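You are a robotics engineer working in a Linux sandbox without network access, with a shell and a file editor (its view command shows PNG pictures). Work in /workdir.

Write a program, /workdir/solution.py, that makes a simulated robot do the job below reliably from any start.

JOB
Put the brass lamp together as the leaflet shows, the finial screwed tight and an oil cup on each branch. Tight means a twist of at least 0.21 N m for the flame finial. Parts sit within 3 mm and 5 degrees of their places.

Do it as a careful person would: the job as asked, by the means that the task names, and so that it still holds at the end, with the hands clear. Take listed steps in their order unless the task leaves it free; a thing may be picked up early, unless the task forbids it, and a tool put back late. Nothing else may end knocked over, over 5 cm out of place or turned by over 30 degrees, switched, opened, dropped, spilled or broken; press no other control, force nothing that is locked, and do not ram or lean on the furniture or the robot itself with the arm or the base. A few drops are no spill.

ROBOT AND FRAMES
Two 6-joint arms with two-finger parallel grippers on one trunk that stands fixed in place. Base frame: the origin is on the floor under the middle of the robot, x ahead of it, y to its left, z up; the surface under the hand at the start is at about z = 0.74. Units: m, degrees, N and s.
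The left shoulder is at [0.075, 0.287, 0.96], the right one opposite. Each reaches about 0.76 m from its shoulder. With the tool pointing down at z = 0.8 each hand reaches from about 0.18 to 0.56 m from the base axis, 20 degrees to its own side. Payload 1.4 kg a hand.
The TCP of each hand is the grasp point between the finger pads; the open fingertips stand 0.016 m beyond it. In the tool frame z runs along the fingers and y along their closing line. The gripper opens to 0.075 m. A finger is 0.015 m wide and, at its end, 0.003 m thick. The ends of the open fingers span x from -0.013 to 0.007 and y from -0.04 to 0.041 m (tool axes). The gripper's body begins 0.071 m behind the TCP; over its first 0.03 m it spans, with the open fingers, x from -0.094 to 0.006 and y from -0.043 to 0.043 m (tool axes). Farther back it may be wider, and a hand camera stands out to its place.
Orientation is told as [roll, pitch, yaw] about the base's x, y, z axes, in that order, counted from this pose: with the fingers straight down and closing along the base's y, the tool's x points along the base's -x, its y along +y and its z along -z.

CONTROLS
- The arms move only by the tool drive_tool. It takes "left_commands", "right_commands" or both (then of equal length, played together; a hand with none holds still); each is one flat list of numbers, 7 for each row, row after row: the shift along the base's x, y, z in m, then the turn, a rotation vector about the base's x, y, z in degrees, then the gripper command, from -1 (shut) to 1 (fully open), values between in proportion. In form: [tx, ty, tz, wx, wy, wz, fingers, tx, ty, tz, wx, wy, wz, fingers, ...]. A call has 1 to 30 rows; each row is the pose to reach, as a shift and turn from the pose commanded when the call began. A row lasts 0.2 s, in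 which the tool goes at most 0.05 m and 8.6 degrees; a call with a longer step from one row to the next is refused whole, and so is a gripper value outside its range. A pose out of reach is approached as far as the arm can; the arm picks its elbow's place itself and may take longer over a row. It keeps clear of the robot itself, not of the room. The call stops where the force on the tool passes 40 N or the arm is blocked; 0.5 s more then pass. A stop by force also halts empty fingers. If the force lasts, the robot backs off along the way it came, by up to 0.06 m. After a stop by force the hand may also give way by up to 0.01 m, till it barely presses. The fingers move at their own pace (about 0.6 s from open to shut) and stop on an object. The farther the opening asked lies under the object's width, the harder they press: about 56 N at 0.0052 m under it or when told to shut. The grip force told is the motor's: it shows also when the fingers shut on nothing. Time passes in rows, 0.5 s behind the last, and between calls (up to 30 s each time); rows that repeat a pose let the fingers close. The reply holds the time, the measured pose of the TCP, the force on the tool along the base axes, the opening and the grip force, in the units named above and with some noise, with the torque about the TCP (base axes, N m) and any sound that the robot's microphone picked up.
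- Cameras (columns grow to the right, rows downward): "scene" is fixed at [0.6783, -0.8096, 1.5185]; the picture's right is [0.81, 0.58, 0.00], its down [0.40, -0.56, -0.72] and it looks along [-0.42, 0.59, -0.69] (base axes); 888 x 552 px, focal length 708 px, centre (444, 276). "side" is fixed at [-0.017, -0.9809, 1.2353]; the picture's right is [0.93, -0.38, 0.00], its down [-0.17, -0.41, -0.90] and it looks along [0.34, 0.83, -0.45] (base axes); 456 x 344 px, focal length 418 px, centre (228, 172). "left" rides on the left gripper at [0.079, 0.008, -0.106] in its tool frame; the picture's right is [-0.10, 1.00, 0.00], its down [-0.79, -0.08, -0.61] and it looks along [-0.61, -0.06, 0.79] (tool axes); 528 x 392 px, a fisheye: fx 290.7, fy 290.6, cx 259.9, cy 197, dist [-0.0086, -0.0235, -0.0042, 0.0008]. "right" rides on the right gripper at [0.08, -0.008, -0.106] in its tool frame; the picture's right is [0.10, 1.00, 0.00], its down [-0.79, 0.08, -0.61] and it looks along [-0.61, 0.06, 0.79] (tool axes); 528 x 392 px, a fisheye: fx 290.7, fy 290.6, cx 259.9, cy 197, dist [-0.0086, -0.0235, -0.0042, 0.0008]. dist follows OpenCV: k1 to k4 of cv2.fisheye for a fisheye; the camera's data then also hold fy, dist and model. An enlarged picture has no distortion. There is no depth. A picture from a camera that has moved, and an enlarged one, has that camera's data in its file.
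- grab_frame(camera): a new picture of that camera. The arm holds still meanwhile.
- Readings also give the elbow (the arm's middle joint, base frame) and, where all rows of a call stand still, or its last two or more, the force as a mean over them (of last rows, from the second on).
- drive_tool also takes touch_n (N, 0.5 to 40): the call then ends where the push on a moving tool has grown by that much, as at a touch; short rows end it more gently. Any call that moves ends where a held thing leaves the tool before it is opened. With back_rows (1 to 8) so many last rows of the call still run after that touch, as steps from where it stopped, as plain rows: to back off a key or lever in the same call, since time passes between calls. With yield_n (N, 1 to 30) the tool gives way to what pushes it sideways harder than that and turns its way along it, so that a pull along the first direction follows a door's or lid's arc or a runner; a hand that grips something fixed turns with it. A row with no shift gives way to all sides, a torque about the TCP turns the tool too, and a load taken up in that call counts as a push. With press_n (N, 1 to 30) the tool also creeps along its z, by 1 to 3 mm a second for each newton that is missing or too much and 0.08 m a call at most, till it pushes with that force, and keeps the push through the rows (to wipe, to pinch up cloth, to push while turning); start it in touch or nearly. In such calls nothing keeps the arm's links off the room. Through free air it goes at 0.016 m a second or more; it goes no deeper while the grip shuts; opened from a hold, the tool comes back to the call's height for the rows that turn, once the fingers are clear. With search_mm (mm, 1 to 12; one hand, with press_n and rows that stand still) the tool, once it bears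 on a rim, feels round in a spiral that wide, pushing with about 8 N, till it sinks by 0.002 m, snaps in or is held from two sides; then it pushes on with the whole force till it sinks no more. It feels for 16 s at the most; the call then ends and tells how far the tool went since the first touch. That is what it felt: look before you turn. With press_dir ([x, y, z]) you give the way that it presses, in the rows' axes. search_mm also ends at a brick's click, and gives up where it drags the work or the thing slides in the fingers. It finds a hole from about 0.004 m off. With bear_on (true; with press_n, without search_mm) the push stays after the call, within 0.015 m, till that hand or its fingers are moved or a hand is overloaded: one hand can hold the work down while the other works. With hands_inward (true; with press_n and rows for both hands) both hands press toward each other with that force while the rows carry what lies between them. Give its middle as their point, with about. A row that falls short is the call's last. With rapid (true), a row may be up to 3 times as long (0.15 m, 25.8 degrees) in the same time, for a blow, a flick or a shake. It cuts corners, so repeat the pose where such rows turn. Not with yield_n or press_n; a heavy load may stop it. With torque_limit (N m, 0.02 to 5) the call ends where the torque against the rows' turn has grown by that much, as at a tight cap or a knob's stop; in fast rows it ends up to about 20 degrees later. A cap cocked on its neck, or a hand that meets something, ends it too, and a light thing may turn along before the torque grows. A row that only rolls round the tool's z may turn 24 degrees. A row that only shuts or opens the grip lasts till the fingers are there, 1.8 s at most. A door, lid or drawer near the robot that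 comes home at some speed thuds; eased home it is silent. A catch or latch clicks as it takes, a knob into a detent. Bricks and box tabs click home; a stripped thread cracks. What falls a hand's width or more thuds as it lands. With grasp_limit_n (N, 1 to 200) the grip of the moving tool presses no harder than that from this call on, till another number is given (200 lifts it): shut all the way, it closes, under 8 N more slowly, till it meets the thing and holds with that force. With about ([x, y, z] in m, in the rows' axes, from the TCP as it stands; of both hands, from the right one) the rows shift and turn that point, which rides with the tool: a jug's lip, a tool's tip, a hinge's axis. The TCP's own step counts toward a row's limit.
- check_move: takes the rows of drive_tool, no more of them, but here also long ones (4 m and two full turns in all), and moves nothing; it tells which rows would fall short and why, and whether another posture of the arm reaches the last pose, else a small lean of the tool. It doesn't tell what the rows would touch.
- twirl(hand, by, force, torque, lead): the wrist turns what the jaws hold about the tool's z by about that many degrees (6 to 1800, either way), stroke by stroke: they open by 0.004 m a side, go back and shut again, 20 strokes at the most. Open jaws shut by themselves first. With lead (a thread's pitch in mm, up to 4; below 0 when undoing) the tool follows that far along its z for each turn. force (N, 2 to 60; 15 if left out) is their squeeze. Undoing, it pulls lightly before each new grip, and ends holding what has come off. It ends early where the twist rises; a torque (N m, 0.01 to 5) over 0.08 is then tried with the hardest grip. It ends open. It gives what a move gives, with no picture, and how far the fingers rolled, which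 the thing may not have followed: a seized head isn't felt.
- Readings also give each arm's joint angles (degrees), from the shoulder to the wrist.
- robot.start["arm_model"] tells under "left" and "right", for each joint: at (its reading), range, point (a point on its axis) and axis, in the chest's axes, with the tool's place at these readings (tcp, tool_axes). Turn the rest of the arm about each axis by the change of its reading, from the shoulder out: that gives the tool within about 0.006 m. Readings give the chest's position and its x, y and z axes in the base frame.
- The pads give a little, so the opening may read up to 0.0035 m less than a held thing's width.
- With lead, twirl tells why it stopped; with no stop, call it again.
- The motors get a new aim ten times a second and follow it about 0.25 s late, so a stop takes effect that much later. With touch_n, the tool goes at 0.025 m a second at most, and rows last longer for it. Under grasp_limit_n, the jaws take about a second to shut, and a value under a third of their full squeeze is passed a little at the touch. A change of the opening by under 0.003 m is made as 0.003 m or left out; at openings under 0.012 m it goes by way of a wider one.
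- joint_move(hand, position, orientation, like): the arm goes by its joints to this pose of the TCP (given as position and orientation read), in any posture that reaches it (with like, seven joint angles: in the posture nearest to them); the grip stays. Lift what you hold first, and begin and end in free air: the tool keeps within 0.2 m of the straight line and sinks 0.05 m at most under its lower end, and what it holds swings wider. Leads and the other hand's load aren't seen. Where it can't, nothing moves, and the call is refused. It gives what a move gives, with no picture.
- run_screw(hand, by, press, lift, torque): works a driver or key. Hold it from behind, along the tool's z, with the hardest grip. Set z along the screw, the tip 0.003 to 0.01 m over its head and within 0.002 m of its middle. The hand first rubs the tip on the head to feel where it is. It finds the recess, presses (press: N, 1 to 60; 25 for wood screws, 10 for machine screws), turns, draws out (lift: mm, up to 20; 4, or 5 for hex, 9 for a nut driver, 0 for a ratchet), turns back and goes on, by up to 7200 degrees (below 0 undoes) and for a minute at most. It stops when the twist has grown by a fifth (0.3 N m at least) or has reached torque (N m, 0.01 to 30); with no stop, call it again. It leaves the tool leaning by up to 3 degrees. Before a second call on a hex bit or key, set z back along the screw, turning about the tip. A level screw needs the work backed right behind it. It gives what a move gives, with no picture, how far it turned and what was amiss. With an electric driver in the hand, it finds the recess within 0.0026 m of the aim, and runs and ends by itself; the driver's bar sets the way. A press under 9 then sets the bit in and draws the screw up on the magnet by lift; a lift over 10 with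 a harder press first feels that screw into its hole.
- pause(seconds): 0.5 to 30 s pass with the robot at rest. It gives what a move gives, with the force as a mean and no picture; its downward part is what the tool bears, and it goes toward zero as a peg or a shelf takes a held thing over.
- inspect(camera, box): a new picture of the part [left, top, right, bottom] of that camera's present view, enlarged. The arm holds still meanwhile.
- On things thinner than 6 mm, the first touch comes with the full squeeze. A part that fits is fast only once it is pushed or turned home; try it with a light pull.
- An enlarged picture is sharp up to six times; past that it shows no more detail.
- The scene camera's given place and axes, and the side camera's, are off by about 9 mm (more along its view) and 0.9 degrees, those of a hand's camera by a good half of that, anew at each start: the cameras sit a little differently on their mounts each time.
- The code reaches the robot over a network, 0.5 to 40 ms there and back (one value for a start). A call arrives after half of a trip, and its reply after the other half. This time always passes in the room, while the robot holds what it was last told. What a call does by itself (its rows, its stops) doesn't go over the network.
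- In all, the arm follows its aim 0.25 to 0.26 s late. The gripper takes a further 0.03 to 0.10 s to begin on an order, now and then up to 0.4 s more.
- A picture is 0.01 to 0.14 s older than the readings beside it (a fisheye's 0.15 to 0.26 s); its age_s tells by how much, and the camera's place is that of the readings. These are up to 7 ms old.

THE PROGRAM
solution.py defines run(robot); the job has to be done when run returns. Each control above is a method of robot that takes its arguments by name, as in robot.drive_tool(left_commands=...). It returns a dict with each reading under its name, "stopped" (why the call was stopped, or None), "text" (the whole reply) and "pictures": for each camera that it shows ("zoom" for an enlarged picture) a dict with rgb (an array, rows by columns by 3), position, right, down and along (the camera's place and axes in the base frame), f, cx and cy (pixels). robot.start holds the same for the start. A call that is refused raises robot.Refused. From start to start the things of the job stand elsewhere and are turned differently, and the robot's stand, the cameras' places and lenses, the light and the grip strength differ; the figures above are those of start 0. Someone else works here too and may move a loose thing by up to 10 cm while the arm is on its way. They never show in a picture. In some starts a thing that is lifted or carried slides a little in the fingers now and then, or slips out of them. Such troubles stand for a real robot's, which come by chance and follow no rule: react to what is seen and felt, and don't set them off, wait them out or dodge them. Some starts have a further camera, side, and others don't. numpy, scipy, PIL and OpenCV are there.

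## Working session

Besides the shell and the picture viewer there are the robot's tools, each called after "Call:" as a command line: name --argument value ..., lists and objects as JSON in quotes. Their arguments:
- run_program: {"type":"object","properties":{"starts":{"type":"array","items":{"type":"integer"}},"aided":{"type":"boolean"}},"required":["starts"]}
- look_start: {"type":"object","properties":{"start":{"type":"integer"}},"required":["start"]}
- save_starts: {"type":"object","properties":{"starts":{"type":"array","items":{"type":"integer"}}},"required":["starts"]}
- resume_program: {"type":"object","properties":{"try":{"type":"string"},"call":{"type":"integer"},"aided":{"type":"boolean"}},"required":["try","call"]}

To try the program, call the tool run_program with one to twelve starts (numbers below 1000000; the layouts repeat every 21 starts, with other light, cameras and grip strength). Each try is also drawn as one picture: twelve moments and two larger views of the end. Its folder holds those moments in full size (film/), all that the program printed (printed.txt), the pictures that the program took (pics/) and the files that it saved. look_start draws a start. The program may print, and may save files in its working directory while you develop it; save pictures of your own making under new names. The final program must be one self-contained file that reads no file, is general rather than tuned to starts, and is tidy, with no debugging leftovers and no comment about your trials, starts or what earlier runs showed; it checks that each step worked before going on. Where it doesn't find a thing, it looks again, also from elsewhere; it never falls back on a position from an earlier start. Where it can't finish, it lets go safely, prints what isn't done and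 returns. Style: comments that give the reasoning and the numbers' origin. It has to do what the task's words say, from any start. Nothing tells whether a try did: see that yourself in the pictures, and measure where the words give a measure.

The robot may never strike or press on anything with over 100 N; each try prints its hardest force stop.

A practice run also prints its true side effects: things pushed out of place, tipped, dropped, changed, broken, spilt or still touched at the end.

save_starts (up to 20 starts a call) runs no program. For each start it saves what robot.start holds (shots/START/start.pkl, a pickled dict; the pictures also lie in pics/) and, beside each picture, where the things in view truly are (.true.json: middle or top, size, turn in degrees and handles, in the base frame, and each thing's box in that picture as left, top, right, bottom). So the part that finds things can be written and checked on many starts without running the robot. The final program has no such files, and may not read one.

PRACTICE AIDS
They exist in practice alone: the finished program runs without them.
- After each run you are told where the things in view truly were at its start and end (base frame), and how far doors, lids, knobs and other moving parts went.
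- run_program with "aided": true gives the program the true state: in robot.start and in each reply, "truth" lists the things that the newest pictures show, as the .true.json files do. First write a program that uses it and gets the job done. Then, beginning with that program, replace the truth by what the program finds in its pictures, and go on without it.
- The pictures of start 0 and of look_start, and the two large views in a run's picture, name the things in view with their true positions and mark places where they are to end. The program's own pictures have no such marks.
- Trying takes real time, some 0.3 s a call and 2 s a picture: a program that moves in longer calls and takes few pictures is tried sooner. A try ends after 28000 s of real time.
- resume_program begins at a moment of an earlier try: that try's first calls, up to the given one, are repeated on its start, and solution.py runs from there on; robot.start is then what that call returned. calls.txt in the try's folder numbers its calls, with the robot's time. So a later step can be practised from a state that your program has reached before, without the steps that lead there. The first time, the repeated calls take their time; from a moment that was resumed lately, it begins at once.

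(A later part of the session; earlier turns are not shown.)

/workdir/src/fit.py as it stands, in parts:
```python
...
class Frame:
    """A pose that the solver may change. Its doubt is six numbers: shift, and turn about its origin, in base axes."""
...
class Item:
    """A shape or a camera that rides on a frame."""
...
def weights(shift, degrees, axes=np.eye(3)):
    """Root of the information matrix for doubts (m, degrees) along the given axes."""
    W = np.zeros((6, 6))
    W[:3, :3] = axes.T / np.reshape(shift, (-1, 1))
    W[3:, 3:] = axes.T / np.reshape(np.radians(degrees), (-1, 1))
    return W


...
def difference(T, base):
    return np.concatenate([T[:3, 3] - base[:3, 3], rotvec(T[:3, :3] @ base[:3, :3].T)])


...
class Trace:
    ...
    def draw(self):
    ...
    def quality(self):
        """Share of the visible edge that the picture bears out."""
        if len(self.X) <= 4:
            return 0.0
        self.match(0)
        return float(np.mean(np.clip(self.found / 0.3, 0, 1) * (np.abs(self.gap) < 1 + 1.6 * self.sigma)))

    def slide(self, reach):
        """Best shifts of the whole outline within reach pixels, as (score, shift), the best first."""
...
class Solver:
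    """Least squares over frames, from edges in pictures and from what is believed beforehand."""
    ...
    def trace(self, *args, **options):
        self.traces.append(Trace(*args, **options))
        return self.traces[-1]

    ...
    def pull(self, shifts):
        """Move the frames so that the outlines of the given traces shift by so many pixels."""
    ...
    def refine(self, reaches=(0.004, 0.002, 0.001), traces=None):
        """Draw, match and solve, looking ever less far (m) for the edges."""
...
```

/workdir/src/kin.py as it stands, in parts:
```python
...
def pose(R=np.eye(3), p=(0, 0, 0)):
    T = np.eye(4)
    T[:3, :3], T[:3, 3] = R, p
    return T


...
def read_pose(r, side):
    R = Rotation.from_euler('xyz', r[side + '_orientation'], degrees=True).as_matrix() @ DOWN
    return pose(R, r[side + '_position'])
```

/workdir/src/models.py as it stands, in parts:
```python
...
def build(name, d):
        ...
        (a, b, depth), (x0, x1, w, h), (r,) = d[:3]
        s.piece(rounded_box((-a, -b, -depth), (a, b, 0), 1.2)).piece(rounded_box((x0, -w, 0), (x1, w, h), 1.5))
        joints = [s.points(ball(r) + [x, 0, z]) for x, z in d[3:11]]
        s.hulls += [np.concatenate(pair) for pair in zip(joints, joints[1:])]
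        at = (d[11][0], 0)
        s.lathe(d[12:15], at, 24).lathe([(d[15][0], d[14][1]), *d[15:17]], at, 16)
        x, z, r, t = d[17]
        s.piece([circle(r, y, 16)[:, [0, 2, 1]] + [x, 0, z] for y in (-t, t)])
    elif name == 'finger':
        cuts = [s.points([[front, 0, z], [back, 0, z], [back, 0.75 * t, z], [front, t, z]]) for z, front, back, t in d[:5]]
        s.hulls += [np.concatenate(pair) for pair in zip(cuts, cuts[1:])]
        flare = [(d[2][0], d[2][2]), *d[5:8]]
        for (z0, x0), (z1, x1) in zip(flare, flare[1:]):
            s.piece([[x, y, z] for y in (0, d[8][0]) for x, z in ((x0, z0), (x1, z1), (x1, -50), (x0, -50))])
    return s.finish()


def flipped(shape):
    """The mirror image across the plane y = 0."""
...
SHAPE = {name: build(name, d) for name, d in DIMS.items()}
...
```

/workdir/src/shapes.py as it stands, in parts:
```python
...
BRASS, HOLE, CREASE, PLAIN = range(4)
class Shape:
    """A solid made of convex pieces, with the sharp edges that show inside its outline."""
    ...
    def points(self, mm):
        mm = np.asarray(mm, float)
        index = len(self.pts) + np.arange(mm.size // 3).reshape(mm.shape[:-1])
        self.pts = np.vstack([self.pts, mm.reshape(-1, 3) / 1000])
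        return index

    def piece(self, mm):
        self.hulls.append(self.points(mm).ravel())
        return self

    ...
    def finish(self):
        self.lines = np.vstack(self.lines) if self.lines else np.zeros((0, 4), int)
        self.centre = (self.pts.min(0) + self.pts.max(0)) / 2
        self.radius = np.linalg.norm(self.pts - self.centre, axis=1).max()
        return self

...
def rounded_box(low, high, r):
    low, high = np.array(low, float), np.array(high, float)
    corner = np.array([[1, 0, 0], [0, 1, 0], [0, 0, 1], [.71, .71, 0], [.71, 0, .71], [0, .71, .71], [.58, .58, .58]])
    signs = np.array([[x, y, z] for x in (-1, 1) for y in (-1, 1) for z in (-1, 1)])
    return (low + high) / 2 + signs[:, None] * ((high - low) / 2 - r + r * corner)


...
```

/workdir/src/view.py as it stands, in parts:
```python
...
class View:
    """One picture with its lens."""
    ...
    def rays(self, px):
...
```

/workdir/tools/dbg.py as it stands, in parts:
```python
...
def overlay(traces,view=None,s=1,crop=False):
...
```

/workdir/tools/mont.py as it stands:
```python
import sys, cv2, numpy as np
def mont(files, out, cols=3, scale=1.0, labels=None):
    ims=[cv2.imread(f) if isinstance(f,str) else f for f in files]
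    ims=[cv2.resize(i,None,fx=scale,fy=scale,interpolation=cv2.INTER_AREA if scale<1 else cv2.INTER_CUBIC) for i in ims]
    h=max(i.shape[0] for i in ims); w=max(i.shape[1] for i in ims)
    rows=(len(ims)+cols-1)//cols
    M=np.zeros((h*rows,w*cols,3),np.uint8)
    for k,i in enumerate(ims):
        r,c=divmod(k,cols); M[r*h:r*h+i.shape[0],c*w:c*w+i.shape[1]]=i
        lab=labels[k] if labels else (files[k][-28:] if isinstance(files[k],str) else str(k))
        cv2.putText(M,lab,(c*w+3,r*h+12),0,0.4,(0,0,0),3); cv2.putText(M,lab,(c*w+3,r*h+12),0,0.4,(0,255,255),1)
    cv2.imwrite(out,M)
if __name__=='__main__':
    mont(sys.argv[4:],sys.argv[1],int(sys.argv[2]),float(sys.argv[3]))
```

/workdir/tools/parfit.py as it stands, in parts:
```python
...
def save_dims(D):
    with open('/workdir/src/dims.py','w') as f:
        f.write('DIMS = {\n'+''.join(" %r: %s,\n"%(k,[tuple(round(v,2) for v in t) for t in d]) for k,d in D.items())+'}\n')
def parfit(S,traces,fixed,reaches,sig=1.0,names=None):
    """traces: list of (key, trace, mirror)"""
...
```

```bash
cd /workdir; cat src/fit.py; cat tools/dbg.py; cat solution.py
```

```text
from models import *


class Frame:
    """A pose that the solver may change. Its doubt is six numbers: shift, and turn about its origin, in base axes."""

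    def __init__(self, T, free=True):
        self.T, self.free = T.copy(), free


class Item:
    """A shape or a camera that rides on a frame."""

    def __init__(self, what, frame, offset=np.eye(4), margin=0.0005):
        self.what, self.frame, self.offset, self.margin = what, frame, offset, margin

    @property
    def T(self):
        return self.frame.T @ self.offset


def weights(shift, degrees, axes=np.eye(3)):
    """Root of the information matrix for doubts (m, degrees) along the given axes."""
    W = np.zeros((6, 6))
    W[:3, :3] = axes.T / np.reshape(shift, (-1, 1))
    W[3:, 3:] = axes.T / np.reshape(np.radians(degrees), (-1, 1))
    return W


def lever(r):
    """How a frame's small motion moves a pose that rides on it at r."""
    J = np.eye(6)
    J[:3, 3:] = [[0, r[2], -r[1]], [-r[2], 0, r[0]], [r[1], -r[0], 0]]
    return J


def difference(T, base):
    return np.concatenate([T[:3, 3] - base[:3, 3], rotvec(T[:3, :3] @ base[:3, :3].T)])


def nudged(T, x):
    return pose(rot(x[3:]) @ T[:3, :3], T[:3, 3] + x[:3])


def level(view, k):
    """The picture halved k times, smoothed against grain, as floats."""
    cache = view.__dict__.setdefault('levels', {})
    if k not in cache:
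        cache[k] = cv2.pyrDown(level(view, k - 1)) if k else cv2.GaussianBlur(view.rgb.astype(np.float32), (0, 0), 0.8)
    return cache[k]


def brassiness(rgb):
    """Brass takes the blue out of whatever it mirrors, even the dark table; no other thing near it does."""
    return np.log((rgb[..., 1] + 5) / (rgb[..., 2] + 5))


def edge_score(inner, outer, step, kind):
    """How well a change of colour suits an edge of that kind, 0 to 1. step: the change right at the place."""
    light = (inner.sum(-1) + outer.sum(-1)) / 6 + 25
    sharp = np.sqrt((step * step).sum(-1)) / light
    sharp = sharp / (sharp + 0.12)
    b = brassiness(inner)
    brass = np.clip((b - 0.1) * 5, 0, 1) * (0.35 + 0.65 * np.clip((b - brassiness(outer)) / 0.35, 0, 1))
    hole = np.clip((outer[..., 1] - inner[..., 1]) / light * 2.5, 0, 1)
    return sharp * np.choose(kind, [brass, hole, 0.6 * np.clip((b - 0.1) * 5, 0, 1), 0.8])


class Trace:
    """The edges of one thing in one picture."""

    def __init__(self, camera, thing, others, count=110, slack=0.0002):
        self.camera, self.thing, self.others, self.count, self.slack = camera, thing, others, count, slack
        self.view, self.shape = camera.what, thing.what

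    def draw(self):
        view, C, T = self.view, self.camera.T, self.thing.T
        seen = inv(C) @ T
        self.X = np.zeros((0, 3))
        centre = apply(seen, self.shape.centre)
        if centre[2] < 0.02:
            return False
        a, b, t, px, normal, kind = self.shape.contour(view, seen, self.count)
        X = self.shape.pts[a] * (1 - t[:, None]) + self.shape.pts[b] * t[:, None]
        keep = (px > 2).all(1) & (px < [view.w - 3, view.h - 3]).all(1)
        world = apply(T, X)
        for other in self.others:
            if other is not self.thing and keep.any():
                back = inv(other.T)
                keep[keep] = ~other.what.hides(apply(back, C[:3, 3]), apply(back, world[keep]), other.margin)
        self.share = keep.mean() if len(keep) else 0.0
        self.ends = a[keep], b[keep], t[keep]
        self.X, self.px, self.normal, self.kind = X[keep], px[keep], normal[keep], kind[keep]
        self.scale = view.f / np.linalg.norm(centre)
        self.sigma = np.hypot(0.35, self.slack * self.scale)
        return len(self.X) > 4

    def probe(self, reach):
        """Score the picture along each normal, reach pixels either way."""
        k = int(np.clip(np.ceil(np.log2(reach / 12)), 0, 3))
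        n = int(np.ceil(reach / 2 ** k)) + 2
        s = np.arange(-n, n + 1.0)
        at = (self.px[:, None] / 2 ** k + self.normal[:, None] * s[:, None]).astype(np.float32)
        line = cv2.remap(level(self.view, k), at[..., 0], at[..., 1], cv2.INTER_LINEAR, borderMode=cv2.BORDER_REPLICATE)
        step = line[:, 3:-1] - line[:, 1:-3]
        score = edge_score(line[:, :-4], line[:, 4:], step, self.kind[:, None])
        g = np.sqrt((step * step).sum(-1))
        before, here, after = g[:, :-2], g[:, 1:-1], g[:, 2:]
        peak = (here >= before) & (here > after)
        self.score = score[:, 1:-1] * peak
        self.place = (s[3:-3] + 0.5 * (before - after) / np.where(peak, before - 2 * here + after, 1e9)) * 2 ** k
        self.grain = 2 ** k

    def offsets(self):
        """Present distance of the model's points from where they were drawn, and its derivatives."""
        C, T = self.camera.T, self.thing.T
        world = apply(T, self.X)
        P = (world - C[:3, 3]) @ C[:3, :3]
        px = self.view.project(P[:, None] + 1e-5 * np.eye(4, 3))
        slope = (px[:, :3] - px[:, 3:]) / 1e-5
        return world, px[:, 3] - self.px, np.einsum('ij,njk->nki', C[:3, :3], slope)

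    def match(self, width):
        world, moved, slope = self.offsets()
        s = (moved * self.normal).sum(1)
        width = max(width, 1.2 * self.grain, 2 * self.sigma)
        gap = self.place - s[:, None]
        pull = self.score / (1 + (gap / width) ** 2) ** 2
        best = np.arange(len(s)), pull.argmax(1)
        self.gap, self.found = gap[best], self.score[best]
        sigma = max(self.sigma, 0.3 * width)
        # Errors of neighbouring points go together: a whole outline counts as about 25 readings.
        self.weight = pull[best] * 25 / self.count / sigma ** 2
        return world, np.einsum('nk,nki->ni', self.normal, slope), self.gap, self.weight

    def quality(self):
        """Share of the visible edge that the picture bears out."""
        if len(self.X) <= 4:
            return 0.0
        self.match(0)
        return float(np.mean(np.clip(self.found / 0.3, 0, 1) * (np.abs(self.gap) < 1 + 1.6 * self.sigma)))

    def slide(self, reach):
        """Best shifts of the whole outline within reach pixels, as (score, shift), the best first."""
        size = self.shape.radius * self.scale
        k = int(np.clip(np.floor(np.log2(max(min(size / 14, reach / 5), 1))), 0, 2 if self.shape.kind == PLAIN else 3))
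        if self.shape.kind == PLAIN:
            k = min(k, int(max(np.log2(0.008 * self.scale / 5), 0)))
        n = int(np.ceil(reach / 2 ** k))
        at = np.rint(self.px / 2 ** k).astype(int)
        low, pad = at.min(0), n + 3
        high = at.max(0) + 2 * pad + 1
        image = cv2.copyMakeBorder(level(self.view, k), pad, pad + 1, pad, pad + 1, cv2.BORDER_REPLICATE)
        image = image[low[1]:high[1], low[0]:high[0]]
        at = at - low + pad
        steps = np.array([[1, 0], [1, 1], [0, 1], [-1, 1], [-1, 0], [-1, -1], [0, -1], [1, -1]])
        way = np.rint(np.arctan2(self.normal[:, 1], self.normal[:, 0]) * 4 / np.pi).astype(int) % 8
        total = np.zeros((2 * n + 1, 2 * n + 1), np.float32)
        for w, kind in set(zip(way, self.kind)):
            mine = at[(way == w) & (self.kind == kind)]
            (x0, y0), (x1, y1), (dx, dy) = mine.min(0) - n - 1, mine.max(0) + n + 2, steps[w]
            inner, outer = image[y0 - dy:y1 - dy, x0 - dx:x1 - dx], image[y0 + dy:y1 + dy, x0 + dx:x1 + dx]
            across = image[y0 + dx:y1 + dx, x0 - dy:x1 - dy] - image[y0 - dx:y1 - dx, x0 + dy:x1 + dy]
            step = outer - inner
            a, b = (step * step).sum(-1), (across * across).sum(-1)
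            score = (edge_score(inner, outer, step, kind) * a / (a + 2 * b + 4)).astype(np.float32)
            score = (score + cv2.dilate(score, np.ones((3, 3)))) / 2
            for x, y in mine - [x0, y0]:
                total += score[y - n:y + n + 1, x - n:x + n + 1]
        grid = np.arange(-n, n + 1) * 2.0 ** k
        total = total / len(at) * (1 - 0.2 * (grid ** 2 + grid[:, None] ** 2) / reach ** 2)
        y, x = np.nonzero(total >= cv2.dilate(total, np.ones((5, 5))))
        order = np.argsort(-total[y, x])[:3]
        return [(float(total[y[i], x[i]]), np.array([grid[x[i]], grid[y[i]]])) for i in order]


class Solver:
    """Least squares over frames, from edges in pictures and from what is believed beforehand."""

    def __init__(self):
        self.frames, self.ties, self.traces = [], [], []

    def tie(self, frame, W, to=None, T=None):
        """The frame is believed to be at T (where it is now), riding on the frame to."""
        T = frame.T if T is None else T
        self.ties.append((frame, to, T.copy() if to is None else inv(to.T) @ T, W))
        if frame.free and frame not in self.frames:
            self.frames.append(frame)
        return frame

    def trace(self, *args, **options):
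        self.traces.append(Trace(*args, **options))
        return self.traces[-1]

    def slot(self, frame):
        i = self.frames.index(frame)
        return slice(6 * i, 6 * i + 6)

    def step(self, readings):
        n = 6 * len(self.frames)
        A, b = np.eye(n) * 1e-3, np.zeros(n)
        for frame, to, T, W in self.ties:
            J = np.zeros((6, n))
            if frame.free:
                J[:, self.slot(frame)] = W
            if to is not None:
                T = to.T @ T
                if to.free:
                    J[:, self.slot(to)] -= W @ lever(T[:3, 3] - to.T[:3, 3])
            A += J.T @ J
            b -= J.T @ (W @ difference(frame.T, T))
        for trace, (world, g, gap, weight) in readings:
            J = np.zeros((len(g), n))
            for frame, sign in ((trace.thing.frame, 1), (trace.camera.frame, -1)):
                if frame.free:
                    J[:, self.slot(frame)] += sign * np.hstack([g, np.cross(world - frame.T[:3, 3], g)])
            A += J.T @ (J * weight[:, None])
            b += J.T @ (weight * gap)
        self.cov = np.linalg.inv(A)
        x = self.cov @ b
        for frame in self.frames:
            frame.T = nudged(frame.T, x[self.slot(frame)])

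    def pull(self, shifts):
        """Move the frames so that the outlines of the given traces shift by so many pixels."""
        for _ in range(2):
            readings = []
            for trace, shift in shifts:
                world, moved, slope = trace.offsets()
                weight = np.full(len(world), 1 / len(world) / (2 + 0.001 * trace.scale) ** 2)
                readings += [(trace, (world, slope[:, k], shift[k] - moved[:, k], weight)) for k in (0, 1)]
            self.step(readings)

    def refine(self, reaches=(0.004, 0.002, 0.001), traces=None):
        """Draw, match and solve, looking ever less far (m) for the edges."""
        for reach in reaches:
            live = [t for t in (traces or self.traces) if t.draw()]
            for t in live:
                t.reach = max(reach * t.scale, 3.0)
                t.probe(t.reach)
            for share in (0.6, 0.35, 0.2):
                self.step([(t, t.match(share * t.reach)) for t in live])

    def doubt(self, frame, other=None, at=None):
        """Covariance of the frame's pose, taken at a point, against another frame."""
        at = frame.T[:3, 3] if at is None else at
        J = np.zeros((6, len(self.cov)))
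        for f, sign in ((frame, 1), (other, -1)):
            if f is not None and f.free:
                J[:, self.slot(f)] += sign * lever(at - f.T[:3, 3])
        return J @ self.cov @ J.T
import sys; sys.path.insert(0,'/workdir/src'); sys.path.insert(0,'/workdir/tools')
from fit import *
from mont import mont
import pickle, json, time, glob
np.set_printoptions(precision=4,suppress=True,linewidth=160)
KEY={'lamp foot':'foot','drip dish':'dish','stout lamp stem':'stout','branch ring':'ring','slim lamp stem':'slim','star oil bowl':'bowl','lamp bead':'bead','lamp branch':'branch','small oil cup':'cup','flame finial':'finial'}
BOX={'foot':(0,0,.1095),'dish':(0,0,.01),'stout':(0,0,.02),'ring':(0,0,.009),'slim':(0,0,.025),'bowl':(0,0,.013),'bead':(0,0,.007),'branch':(.032,0,.0085),'cup':(0,0,.014),'finial':(0,0,.03)}
def true_pose(t,flip=1):
    k=KEY[t['name']]; R=turn(UP,t['yaw'])
    if k=='branch': R=R@(turn([1,0,0],90*flip) if t['tilt']>60 else turn([0,1,0],t['tilt']*flip))
    if k=='finial': R=R@turn([1,0,0],t['tilt']*flip)
    return k,pose(R,np.array(t['centre'])-R@BOX[k])
def overlay(traces,view=None,s=1,crop=False):
    view=view or traces[0].view
    im=cv2.resize(view.rgb[:,:,::-1],None,fx=s,fy=s,interpolation=cv2.INTER_CUBIC); allp=[]
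    for t in traces:
        if t.view is not view or not t.draw(): continue
        t.probe(4); t.match(0); allp.append(t.px)
        for p,g,f in zip(t.px,t.gap,t.found):
            ok=f>0.15 and abs(g)<1+1.6*t.sigma
            cv2.circle(im,tuple(np.rint(((p+.5)*s-.5)*16).astype(int)),20,(0,255,0) if ok else (255,0,255),-1,cv2.LINE_AA,4)
    if crop and allp:
        P=np.vstack(allp)*s; c=(P.min(0)+P.max(0))/2; h=np.ptp(P,axis=0).max()*.6+8
        M=np.array([[crop/(2*h),0,crop/2-c[0]*crop/(2*h)],[0,crop/(2*h),crop/2-c[1]*crop/(2*h)]]); im=cv2.warpAffine(im,M,(crop,crop),flags=cv2.INTER_LINEAR)
    return im
import sys; sys.path.insert(0,'/workdir/src')
from arm0 import *
import pickle
def run(robot):
    S=robot.start; tr=S['truth']; out=[]
    things=tr if isinstance(tr,list) else tr['things']
    A={s:Arm(robot,s) for s in SIDES}
    foot=np.array(things[0]['centre'])
    def snap(a,name,X,rad):
        r=robot.grab_frame(camera=a.side); f=r['pictures'][a.side]
        z=robot.inspect(camera=a.side,box=a.zoom_box(X,rad))['pictures']['zoom']
        out.append(dict(side=a.side,name=name,X=X,fish=f,zoom=z,q=a.q,T=a.T,cmd=a.cmd,width=a.width))
    for s,a in A.items():
        sg=1 if s=='left' else -1
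        home=pose(tilted(sg*20,20),[0.3,sg*0.42,1.0]); a.swing(home)
    for s,a in A.items():
        sg=1 if s=='left' else -1
        home=a.cmd.copy()
        for t in things:
            X=np.array(t['centre']); 
            if t['name']=='lamp foot': continue
            if (X[1]>foot[1])!=(s=='left') or np.linalg.norm((X-foot)[:2])<0.17: continue
            az0=np.degrees(np.arctan2(*(X-SHOULDER[s])[[1,0]]))
            for tilt,back,up in ((0,0.0,0.10),(25,0.03,0.07),(45,0.06,0.07)):
                h=np.array([np.cos(np.radians(az0)),np.sin(np.radians(az0)),0])
                T=pose(tilted(az0,tilt),X-back*h+up*UP)
                if ik(s,T)[1]<2: continue
                if np.linalg.norm(a.cmd[:2,3]-T[:2,3])>0.07:
                    T1=T.copy();T1[2,3]+=0.04
                    if ik(s,T1)[1]>0: a.swing(T1,0)
                a.swing(T,2); snap(a,t['name'],X,max(t['size'])*0.5+0.025)
        a.swing(home)
        for w in (0.075,0.05,0.03,0.012,0.0):
            a.set_grip(w,3); snap(a,'fingers',a.T[:3,3],0.06)
        a.set_grip(0.075)
    pickle.dump((things,out),open('hand.pkl','wb'))
```

View /workdir/start0/pics/000_scene.png

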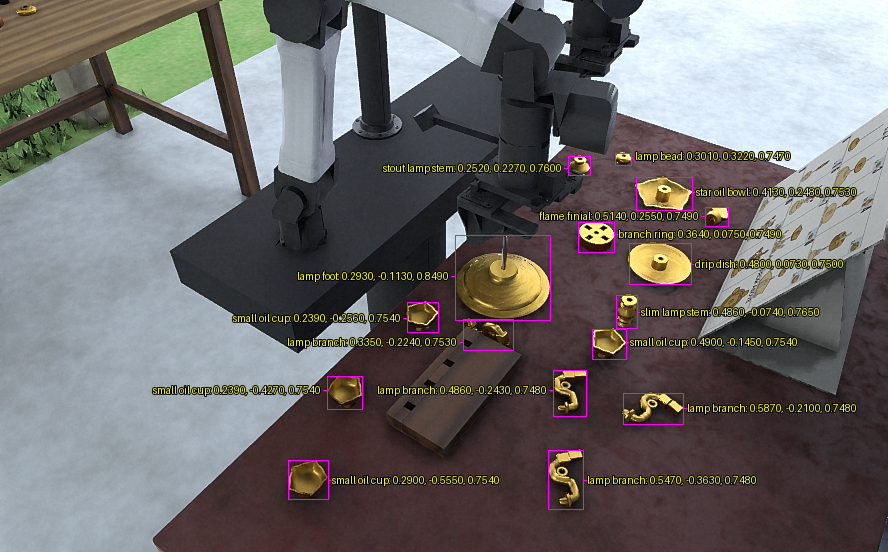

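```bash
cd /workdir; cat tools/mont.py; cat tools/parfit.py; python -c "
import pickle,cv2,numpy as np,sys
sys.path.insert(0,'tools')
things,out=pickle.load(open('runs/006_start3/hand.pkl','rb'))
F=[o for o in out if o['name']=='fingers']
print(len(out),len(F),[o['width'] for o in F])
ims=[F[0]['fish']['rgb'],F[2]['fish']['rgb'],F[4]['fish']['rgb']]
a=np.hstack(ims); b=np.hstack([F[0]['zoom']['rgb'],F[2]['zoom']['rgb'],F[4]['zoom']['rgb']])
cv2.imwrite('v/f.png',np.vstack([a,b])[:,:,::-1])
"
```

```text
import sys, cv2, numpy as np
def mont(files, out, cols=3, scale=1.0, labels=None):
    ims=[cv2.imread(f) if isinstance(f,str) else f for f in files]
    ims=[cv2.resize(i,None,fx=scale,fy=scale,interpolation=cv2.INTER_AREA if scale<1 else cv2.INTER_CUBIC) for i in ims]
    h=max(i.shape[0] for i in ims); w=max(i.shape[1] for i in ims)
    rows=(len(ims)+cols-1)//cols
    M=np.zeros((h*rows,w*cols,3),np.uint8)
    for k,i in enumerate(ims):
        r,c=divmod(k,cols); M[r*h:r*h+i.shape[0],c*w:c*w+i.shape[1]]=i
        lab=labels[k] if labels else (files[k][-28:] if isinstance(files[k],str) else str(k))
        cv2.putText(M,lab,(c*w+3,r*h+12),0,0.4,(0,0,0),3); cv2.putText(M,lab,(c*w+3,r*h+12),0,0.4,(0,255,255),1)
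    cv2.imwrite(out,M)
if __name__=='__main__':
    mont(sys.argv[4:],sys.argv[1],int(sys.argv[2]),float(sys.argv[3]))
from dbg import *
import models, dims
def flat(d): return np.array([v for t in d for v in t],float)
def unflat(d,x):
    it=iter(x); return [tuple(round(float(next(it)),3) for _ in t) for t in d]
def save_dims(D):
    with open('/workdir/src/dims.py','w') as f:
        f.write('DIMS = {\n'+''.join(" %r: %s,\n"%(k,[tuple(round(v,2) for v in t) for t in d]) for k,d in D.items())+'}\n')
def parfit(S,traces,fixed,reaches,sig=1.0,names=None):
    """traces: list of (key, trace, mirror)"""
    D=dict(dims.DIMS); names=names or sorted({k for k,*_ in traces}); x0={k:flat(D[k]) for k in names}; x={k:x0[k].copy() for k in names}
    n0=6*len(S.frames); off={}; n=n0
    for k in names: off[k]=n; n+=len(x[k])
    idx={f:6*i for i,f in enumerate(S.frames)}
    for reach in reaches:
        sh={k:models.build(k,unflat(D[k],x[k])) for k in names}; dP={}
        for k in names:
            dP[k]=np.stack([(models.build(k,unflat(D[k],x[k]+0.01*np.eye(len(x[k]))[j])).pts-sh[k].pts)/0.01 for j in range(len(x[k]))],-1)
        A=np.eye(n)*1e-3; b=np.zeros(n)
        for frame,to,T,W in S.ties:
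            if not frame.free: continue
            i=idx[frame]; cols=list(range(i,i+6)); J=W
            if to is not None:
                T=to.T@T
                if to.free: J=np.hstack([W,-W@lever(T[:3,3]-to.T[:3,3])]); cols+=list(range(idx[to],idx[to]+6))
            A[np.ix_(cols,cols)]+=J.T@J; b[cols]-=J.T@(W@difference(frame.T,T))
        for k in names:
            w=np.full(len(x[k]),1/sig**2); 
            for j in fixed.get(k,[]): w[j]=1e6
            s=slice(off[k],off[k]+len(w)); A[s,s]+=np.diag(w); b[s]-=w*(x[k]-x0[k])
        for k,tr,mir in traces:
            if k in names: tr.shape=tr.thing.what=models.flipped(sh[k]) if mir else sh[k]
            if not tr.draw(): continue
            r=max(reach*tr.scale,3); tr.probe(r); world,g,gap,w=tr.match(0.35*r)
            Js=[];cols=[]
            for f,sg in ((tr.thing.frame,1),(tr.camera.frame,-1)):
                if f.free: Js.append(sg*np.hstack([g,np.cross(world-f.T[:3,3],g)])); cols+=list(range(idx[f],idx[f]+6))
            if k in names:
                a,bb,t=tr.ends; dX=dP[k][a]*(1-t[:,None,None])+dP[k][bb]*t[:,None,None]
                if mir: dX=dX*np.array([1,-1,1])[:,None]
                Js.append(np.einsum('ni,nij->nj',g@tr.thing.T[:3,:3],dX)); cols+=list(range(off[k],off[k]+len(x[k])))
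            J=np.hstack(Js); A[np.ix_(cols,cols)]+=J.T@(J*w[:,None]); b[cols]+=J.T@(w*gap)
        dx=np.linalg.solve(A,b)
        for f in S.frames: f.T=nudged(f.T,dx[idx[f]:idx[f]+6])
        for k in names: x[k]+=dx[off[k]:off[k]+len(x[k])]
    for k in names: D[k]=unflat(D[k],x[k])
    return D
39 10 [0.0752, 0.05, 0.03, 0.012, 0.0, 0.0752, 0.05, 0.03, 0.012, 0.0]
```

View /workdir/v/f.png

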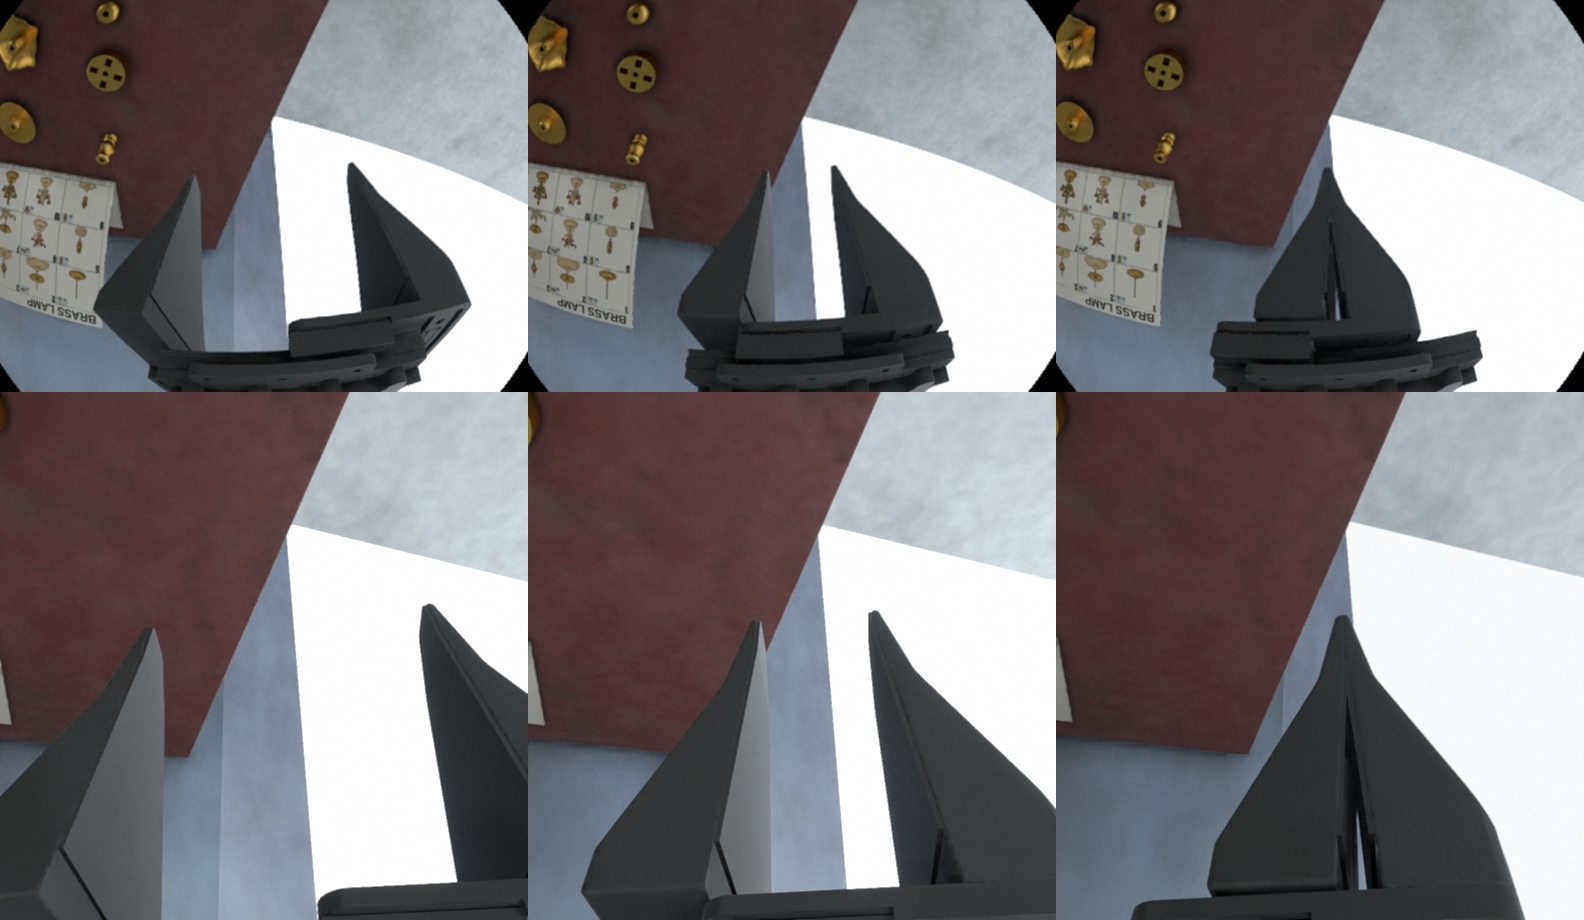

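```bash
cd /workdir; python - <<'E'
import pickle,cv2,numpy as np,sys
things,out=pickle.load(open('runs/006_start3/hand.pkl','rb'))
F=[o for o in out if o['name']=='fingers']
def g(im): return (255*(im/255.)**0.6).astype(np.uint8)
a=np.hstack([cv2.resize(g(F[i]['zoom']['rgb']),None,fx=1.5,fy=1.5,interpolation=cv2.INTER_CUBIC) for i in (1,6)])
cv2.imwrite('v/f.png',a[:,:,::-1])
Z=pickle.load(open('runs/005_start7/zooms.pkl','rb'))
Z4=pickle.load(open('runs/005_start4/zooms.pkl','rb'))
print(type(Z),len(Z)); print([ (i,z[0],z[1]) for i,z in enumerate(Z) if i in (18,19,20,21,40,41,42,43)] if not isinstance(Z[0],dict) else Z[0].keys())
E
```

```text
<class 'list'> 44
[(18, 'scene', 'left'), (19, 'scene', 'lefttip'), (20, 'scene', 'right'), (21, 'scene', 'righttip'), (40, 'side', 'left'), (41, 'side', 'lefttip'), (42, 'side', 'right'), (43, 'side', 'righttip')]
```

View /workdir/v/f.png

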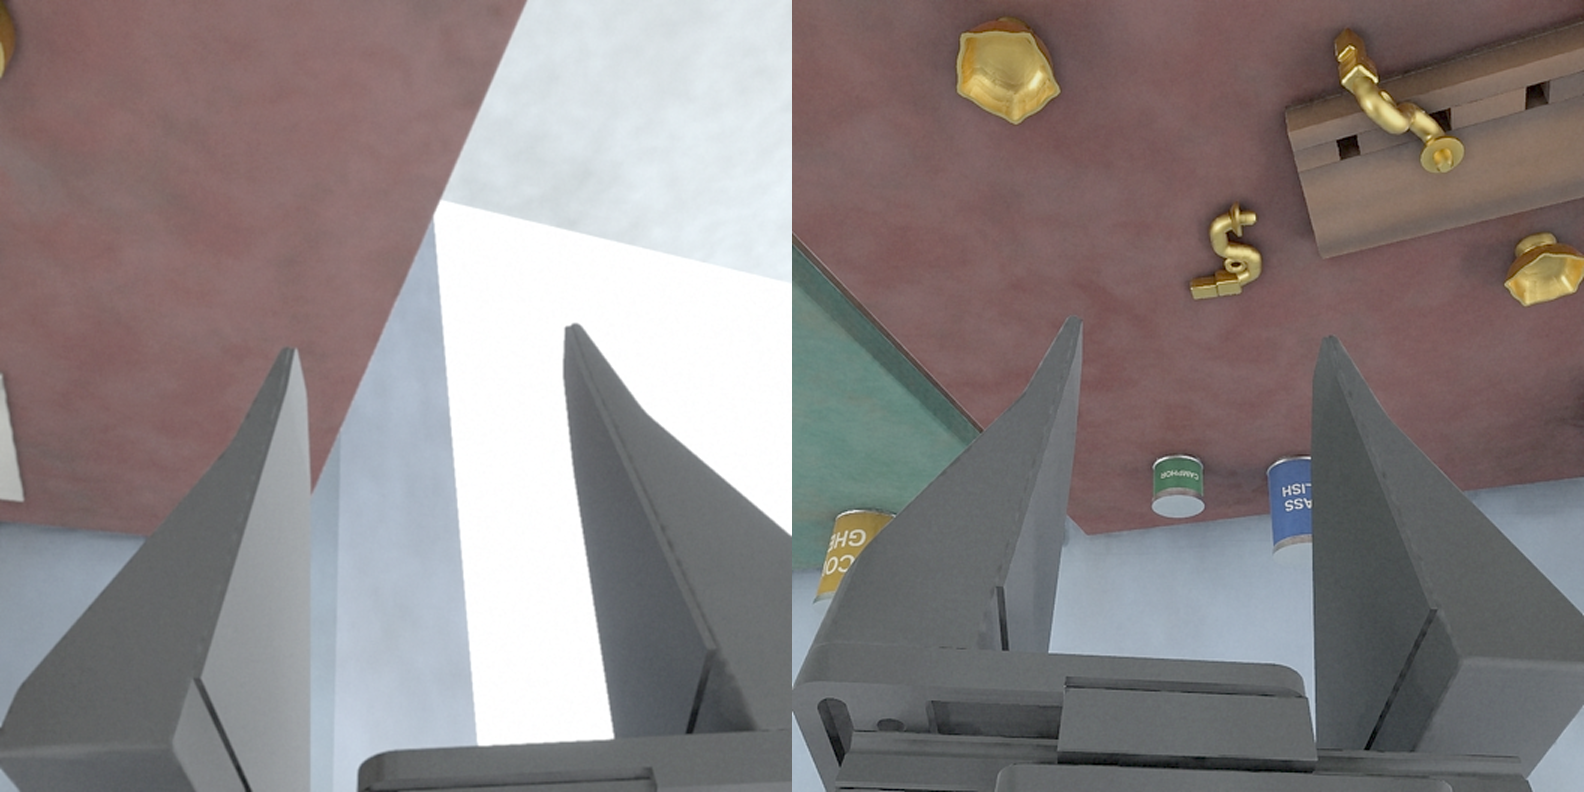

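```bash
cd /workdir; python - <<'E'
import re
s=open('src/models.py').read()
old=s[s.index("    elif name == 'finger':"):s.index("    return s.finish()\n\n\ndef flipped")]
new='''    elif name == 'finger':
        cuts = [s.points([[front, gap, z], [back, gap, z], [back, gap + u, z], [front, gap + t, z]])
                for z, front, back, gap, t, u in d]
        s.hulls += [np.concatenate(pair) for pair in zip(cuts, cuts[1:])]
'''
s=s.replace(old,new)
open('src/models.py','w').write(s)
s=open('src/dims.py').read()
s=re.sub(r" 'finger':.*\n"," 'finger': [(16, 2, -3, 0, 1.8, 1.8), (12, 4, -7, 0, 2.5, 2.5), (0, 6, -14, 0, 4.5, 3.5), (-12, 6.5, -22, 0.3, 10, 7), (-25, 7, -32, 0.6, 15, 10), (-40, 8, -45, 1, 21, 14)],\n",s)
open('src/dims.py','w').write(s)
E
cat > tools/t3.py <<'E'
from parfit import *
import sys
ROOT=Shape(PLAIN).piece(rounded_box((-120,-70,-70),(25,70,-38.5),1)).finish()
def add(S,tr,cam,view,width):
    hand=Frame(np.eye(4),False); c=Item(view,cam)
    f=Item(SHAPE['finger'],hand,pose(p=[0,width/2,0])); t=Item(SHAPE['thumb'],hand,pose(p=[0,-width/2,0])); root=Item(ROOT,hand)
    for it,m in ((f,0),(t,1)): tr.append(('finger',S.trace(c,it,[f,t,root],count=140),m))
S=Solver(); tr=[]; cams=[]
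for st in (3,7,16):
    things,out=pickle.load(open(f'runs/006_start{st}/hand.pkl','rb'))
    for side in SIDES:
        F=[o for o in out if o['name']=='fingers' and o['side']==side]
        M=inv(F[0]['T'])@View(F[0]['fish']).read
        cam=S.tie(Frame(M),weights([.004]*3,[.4]*3)); cams.append((cam,M))
        for o in F[:4]:
            add(S,tr,cam,View(o['zoom']),o['width']); add(S,tr,cam,View(o['fish']),o['width'])
n1=len(tr)
for st in range(int(sys.argv[1])):
    r=pickle.load(open(f'shots/{st}/start.pkl','rb'))
    for side in SIDES:
        v=View(r['pictures'][side]); M=inv(read_pose(r,side))@v.read
        cam=S.tie(Frame(M),weights([.004]*3,[.4]*3)); cams.append((cam,M)); add(S,tr,cam,v,r[side+'_grip_width'])
# coarse
for i in range(0,len(tr),2):
    pass
for cam,M in cams:
    s=Solver(); s.tie(cam,weights([.004]*3,[.4]*3),T=M); mine=[t for _,t,_ in tr if t.camera.frame is cam]
    fish=[t for t in mine if t.view.dist is not None][:2]
    sh=[(t,t.slide(30)[0][1]) for t in fish if t.draw()]
    s.pull(sh); s.refine((0.004,0.003,0.002),mine)
D=parfit(S,tr,{'finger':[0,6,18,24,30,3]},[0.003]*4+[0.002]*4+[0.001]*4,sig=3)
print(D['finger']); 
if len(sys.argv)>2: save_dims(D)
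d=np.array([difference(c.T,M) for c,M in cams]); d[:,:3]*=1000; d[:,3:]*=57.3
print(d[:6].round(2)); print(d.mean(0),d.std(0))
print(np.round([t.quality() for _,t,_ in tr],2))
ims=[overlay([tr[i][1],tr[i+1][1]]) for i in (0,4,8,16,20,24)]
mont(ims,'v/f.png',3)
E
cd tools; cd ..; time python tools/t3.py 20
```

```text
[(16.0, 1.885, -4.019, 0.0, 1.543, 2.117), (12.0, 3.397, -7.619, -0.146, 1.36, 2.456), (1.333, 6.306, -16.873, -0.01, 5.378, 3.927), (-12.0, 6.668, -22.0, 0.573, 7.033, 7.094), (-25.0, 6.761, -32.0, -0.073, 13.299, 10.0), (-40.0, 8.0, -45.0, 1.0, 21.0, 14.0)]
[[ 0.74 -6.73  3.83  0.05  0.1   0.07]
 [ 5.53 -3.94 -9.67 -0.09 -0.03  0.09]
 [-0.12 -0.24  3.46 -0.04  0.13  0.21]
 [-1.79  5.13  5.25 -0.15 -0.03 -0.23]
 [ 2.04  7.94  0.91  0.24  0.05  0.24]
 [ 3.74  1.48 -4.22 -0.27 -0.1  -0.06]]
[ 0.1929  0.6724 -0.4096  0.0137 -0.0032 -0.0223] [3.1421 3.2938 3.3571 0.1015 0.0545 0.1053]
[0.95 0.92 0.87 0.84 0.9  0.9  0.91 0.85 0.89 0.92 0.89 0.88 0.84 0.82 0.86 0.53 0.9  0.85 0.94 0.84 0.9  0.92 0.91 0.91 0.88 0.91 0.91 0.86 0.95 0.93 0.92
 0.93 0.94 0.92 0.87 0.92 0.93 0.93 0.91 0.84 0.94 0.91 0.93 0.83 0.95 0.93 0.91 0.82 0.93 0.95 0.88 0.88 0.9  0.96 1.   0.91 0.95 0.94 0.92 0.91 0.93 0.96
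 0.97 0.93 0.96 0.91 0.92 0.88 0.93 0.91 0.94 0.93 0.94 0.89 0.95 0.84 0.9  0.87 0.86 0.89 0.97 0.95 0.95 0.93 0.98 0.84 0.83 0.89 0.97 0.83 1.   0.96 0.86
 0.94 0.92 0.93 0.57 0.67 0.8  0.88 0.94 0.83 0.91 0.91 0.67 0.84 0.94 0.84 0.92 0.76 0.9  0.69 0.91 0.83 0.84 0.92 0.6  0.84 0.69 0.77 0.86 0.9  0.66 0.9
 0.92 0.92 0.92 0.91 0.73 0.63 0.92 0.89 0.38 0.83 0.86 0.63 0.52 0.79 0.85 0.89 0.88 0.88 0.8  0.61 0.81 0.85 0.77 0.7  0.89 0.83 0.89 0.92 0.94 0.84 0.91
 0.83 0.9  0.87 0.41 0.91 0.85 0.92 0.96 0.94 0.58 0.91 0.92 0.87 0.71 0.66 0.91 0.55 0.84 0.69 0.88 0.9 ]
real	0m5.641s
user	0m4.783s
sys	0m0.607s
```

View /workdir/v/f.png

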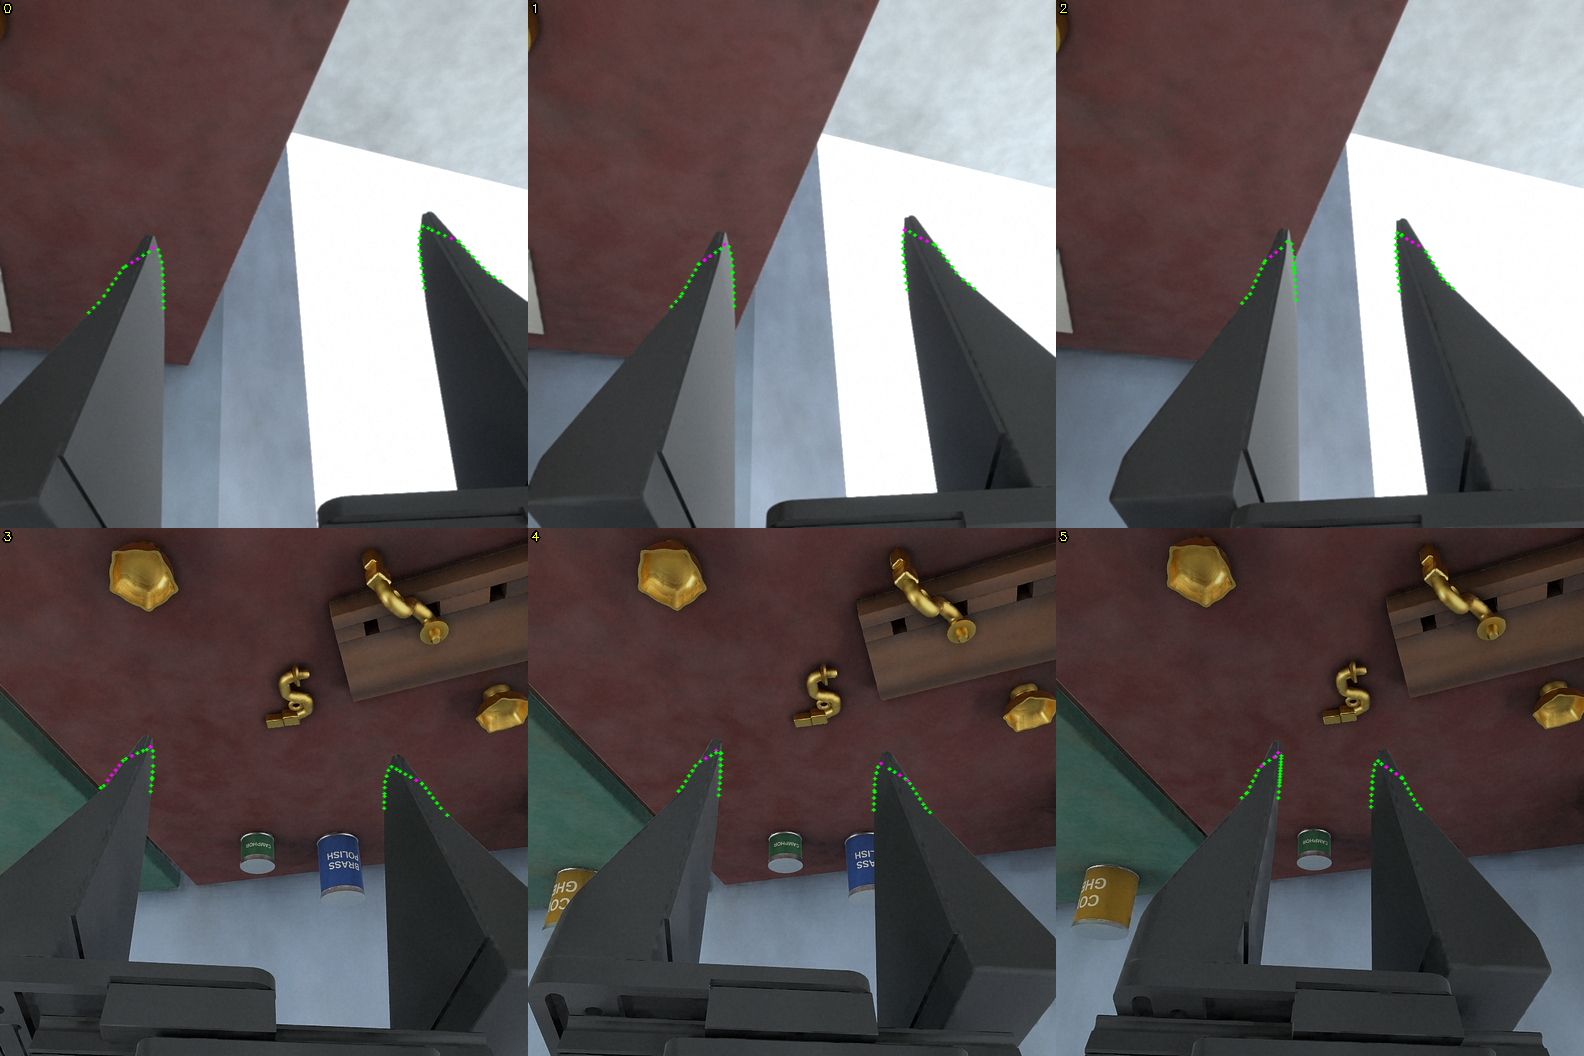

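```bash
cd /workdir; cat > tools/t4.py <<'E'
from dbg import *
things,out=pickle.load(open(f'runs/006_start3/hand.pkl','rb'))
F=[o for o in out if o['name']=='fingers' and o['side']=='left']
def tri(o,pl,pr,s=1.0):
    v=View(o['zoom']); M=inv(o['T'])@v.read
    a,b=v.rays(np.array([pl,pr])/s)@M[:3,:3].T; c=M[:3,3]
    # symmetric points: x,z equal
    return a,b,c
o=F[1]
for name,pl,pr,dy in (('tip',(292,348),(572,324),.050+.001),('notch',(199,678),(711,651),.050+.003)):
    a,b,c=tri(o,pl,pr,1.5)
    A=np.stack([a,-b],1); t=np.linalg.lstsq(A,[0,-dy,0],rcond=None)[0]
    print(name,(c+a*t[0])*1000,(c+b*t[1])*1000)
print(c)
F=[o for o in out if o['name']=='fingers' and o['side']=='right']; o=F[1]
for name,pl,pr,dy in (('tip',(1075-792,317),(1330-792,336),.050+.001),('notch',(1001-792,587),(1435-792,609),.050+.003)):
    a,b,c=tri(o,pl,pr,1.5)
    A=np.stack([a,-b],1); t=np.linalg.lstsq(A,[0,-dy,0],rcond=None)[0]
    print(name,(c+a*t[0])*1000,(c+b*t[1])*1000)
print(c)
Z=pickle.load(open('runs/005_start7/zooms.pkl','rb'));Z4=pickle.load(open('runs/005_start4/zooms.pkl','rb'))
def g(im): return (255*(im/255.)**0.55).astype(np.uint8)[:,:,::-1]
mont([cv2.resize(g(z[3]['rgb']),(600,373)) for z in (Z[19],Z[21],Z4[19],Z4[21],Z[43],Z4[43])],'v/f.png',3,0.85)
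E
python tools/t4.py
```

```text
tip [  6.8267 -18.4554   9.0499] [ 6.9957 32.5438  9.1563]
notch [ 11.1331 -19.4591 -61.1914] [ 11.0772  33.5407 -61.2767]
[ 0.0793  0.0084 -0.106 ]
tip [  2.9826 -21.787   20.7258] [ 3.4129 29.2081 20.9852]
notch [  7.0502 -22.6899 -48.9643] [  7.4312  30.303  -48.4806]
[ 0.0793 -0.0082 -0.1057]
```

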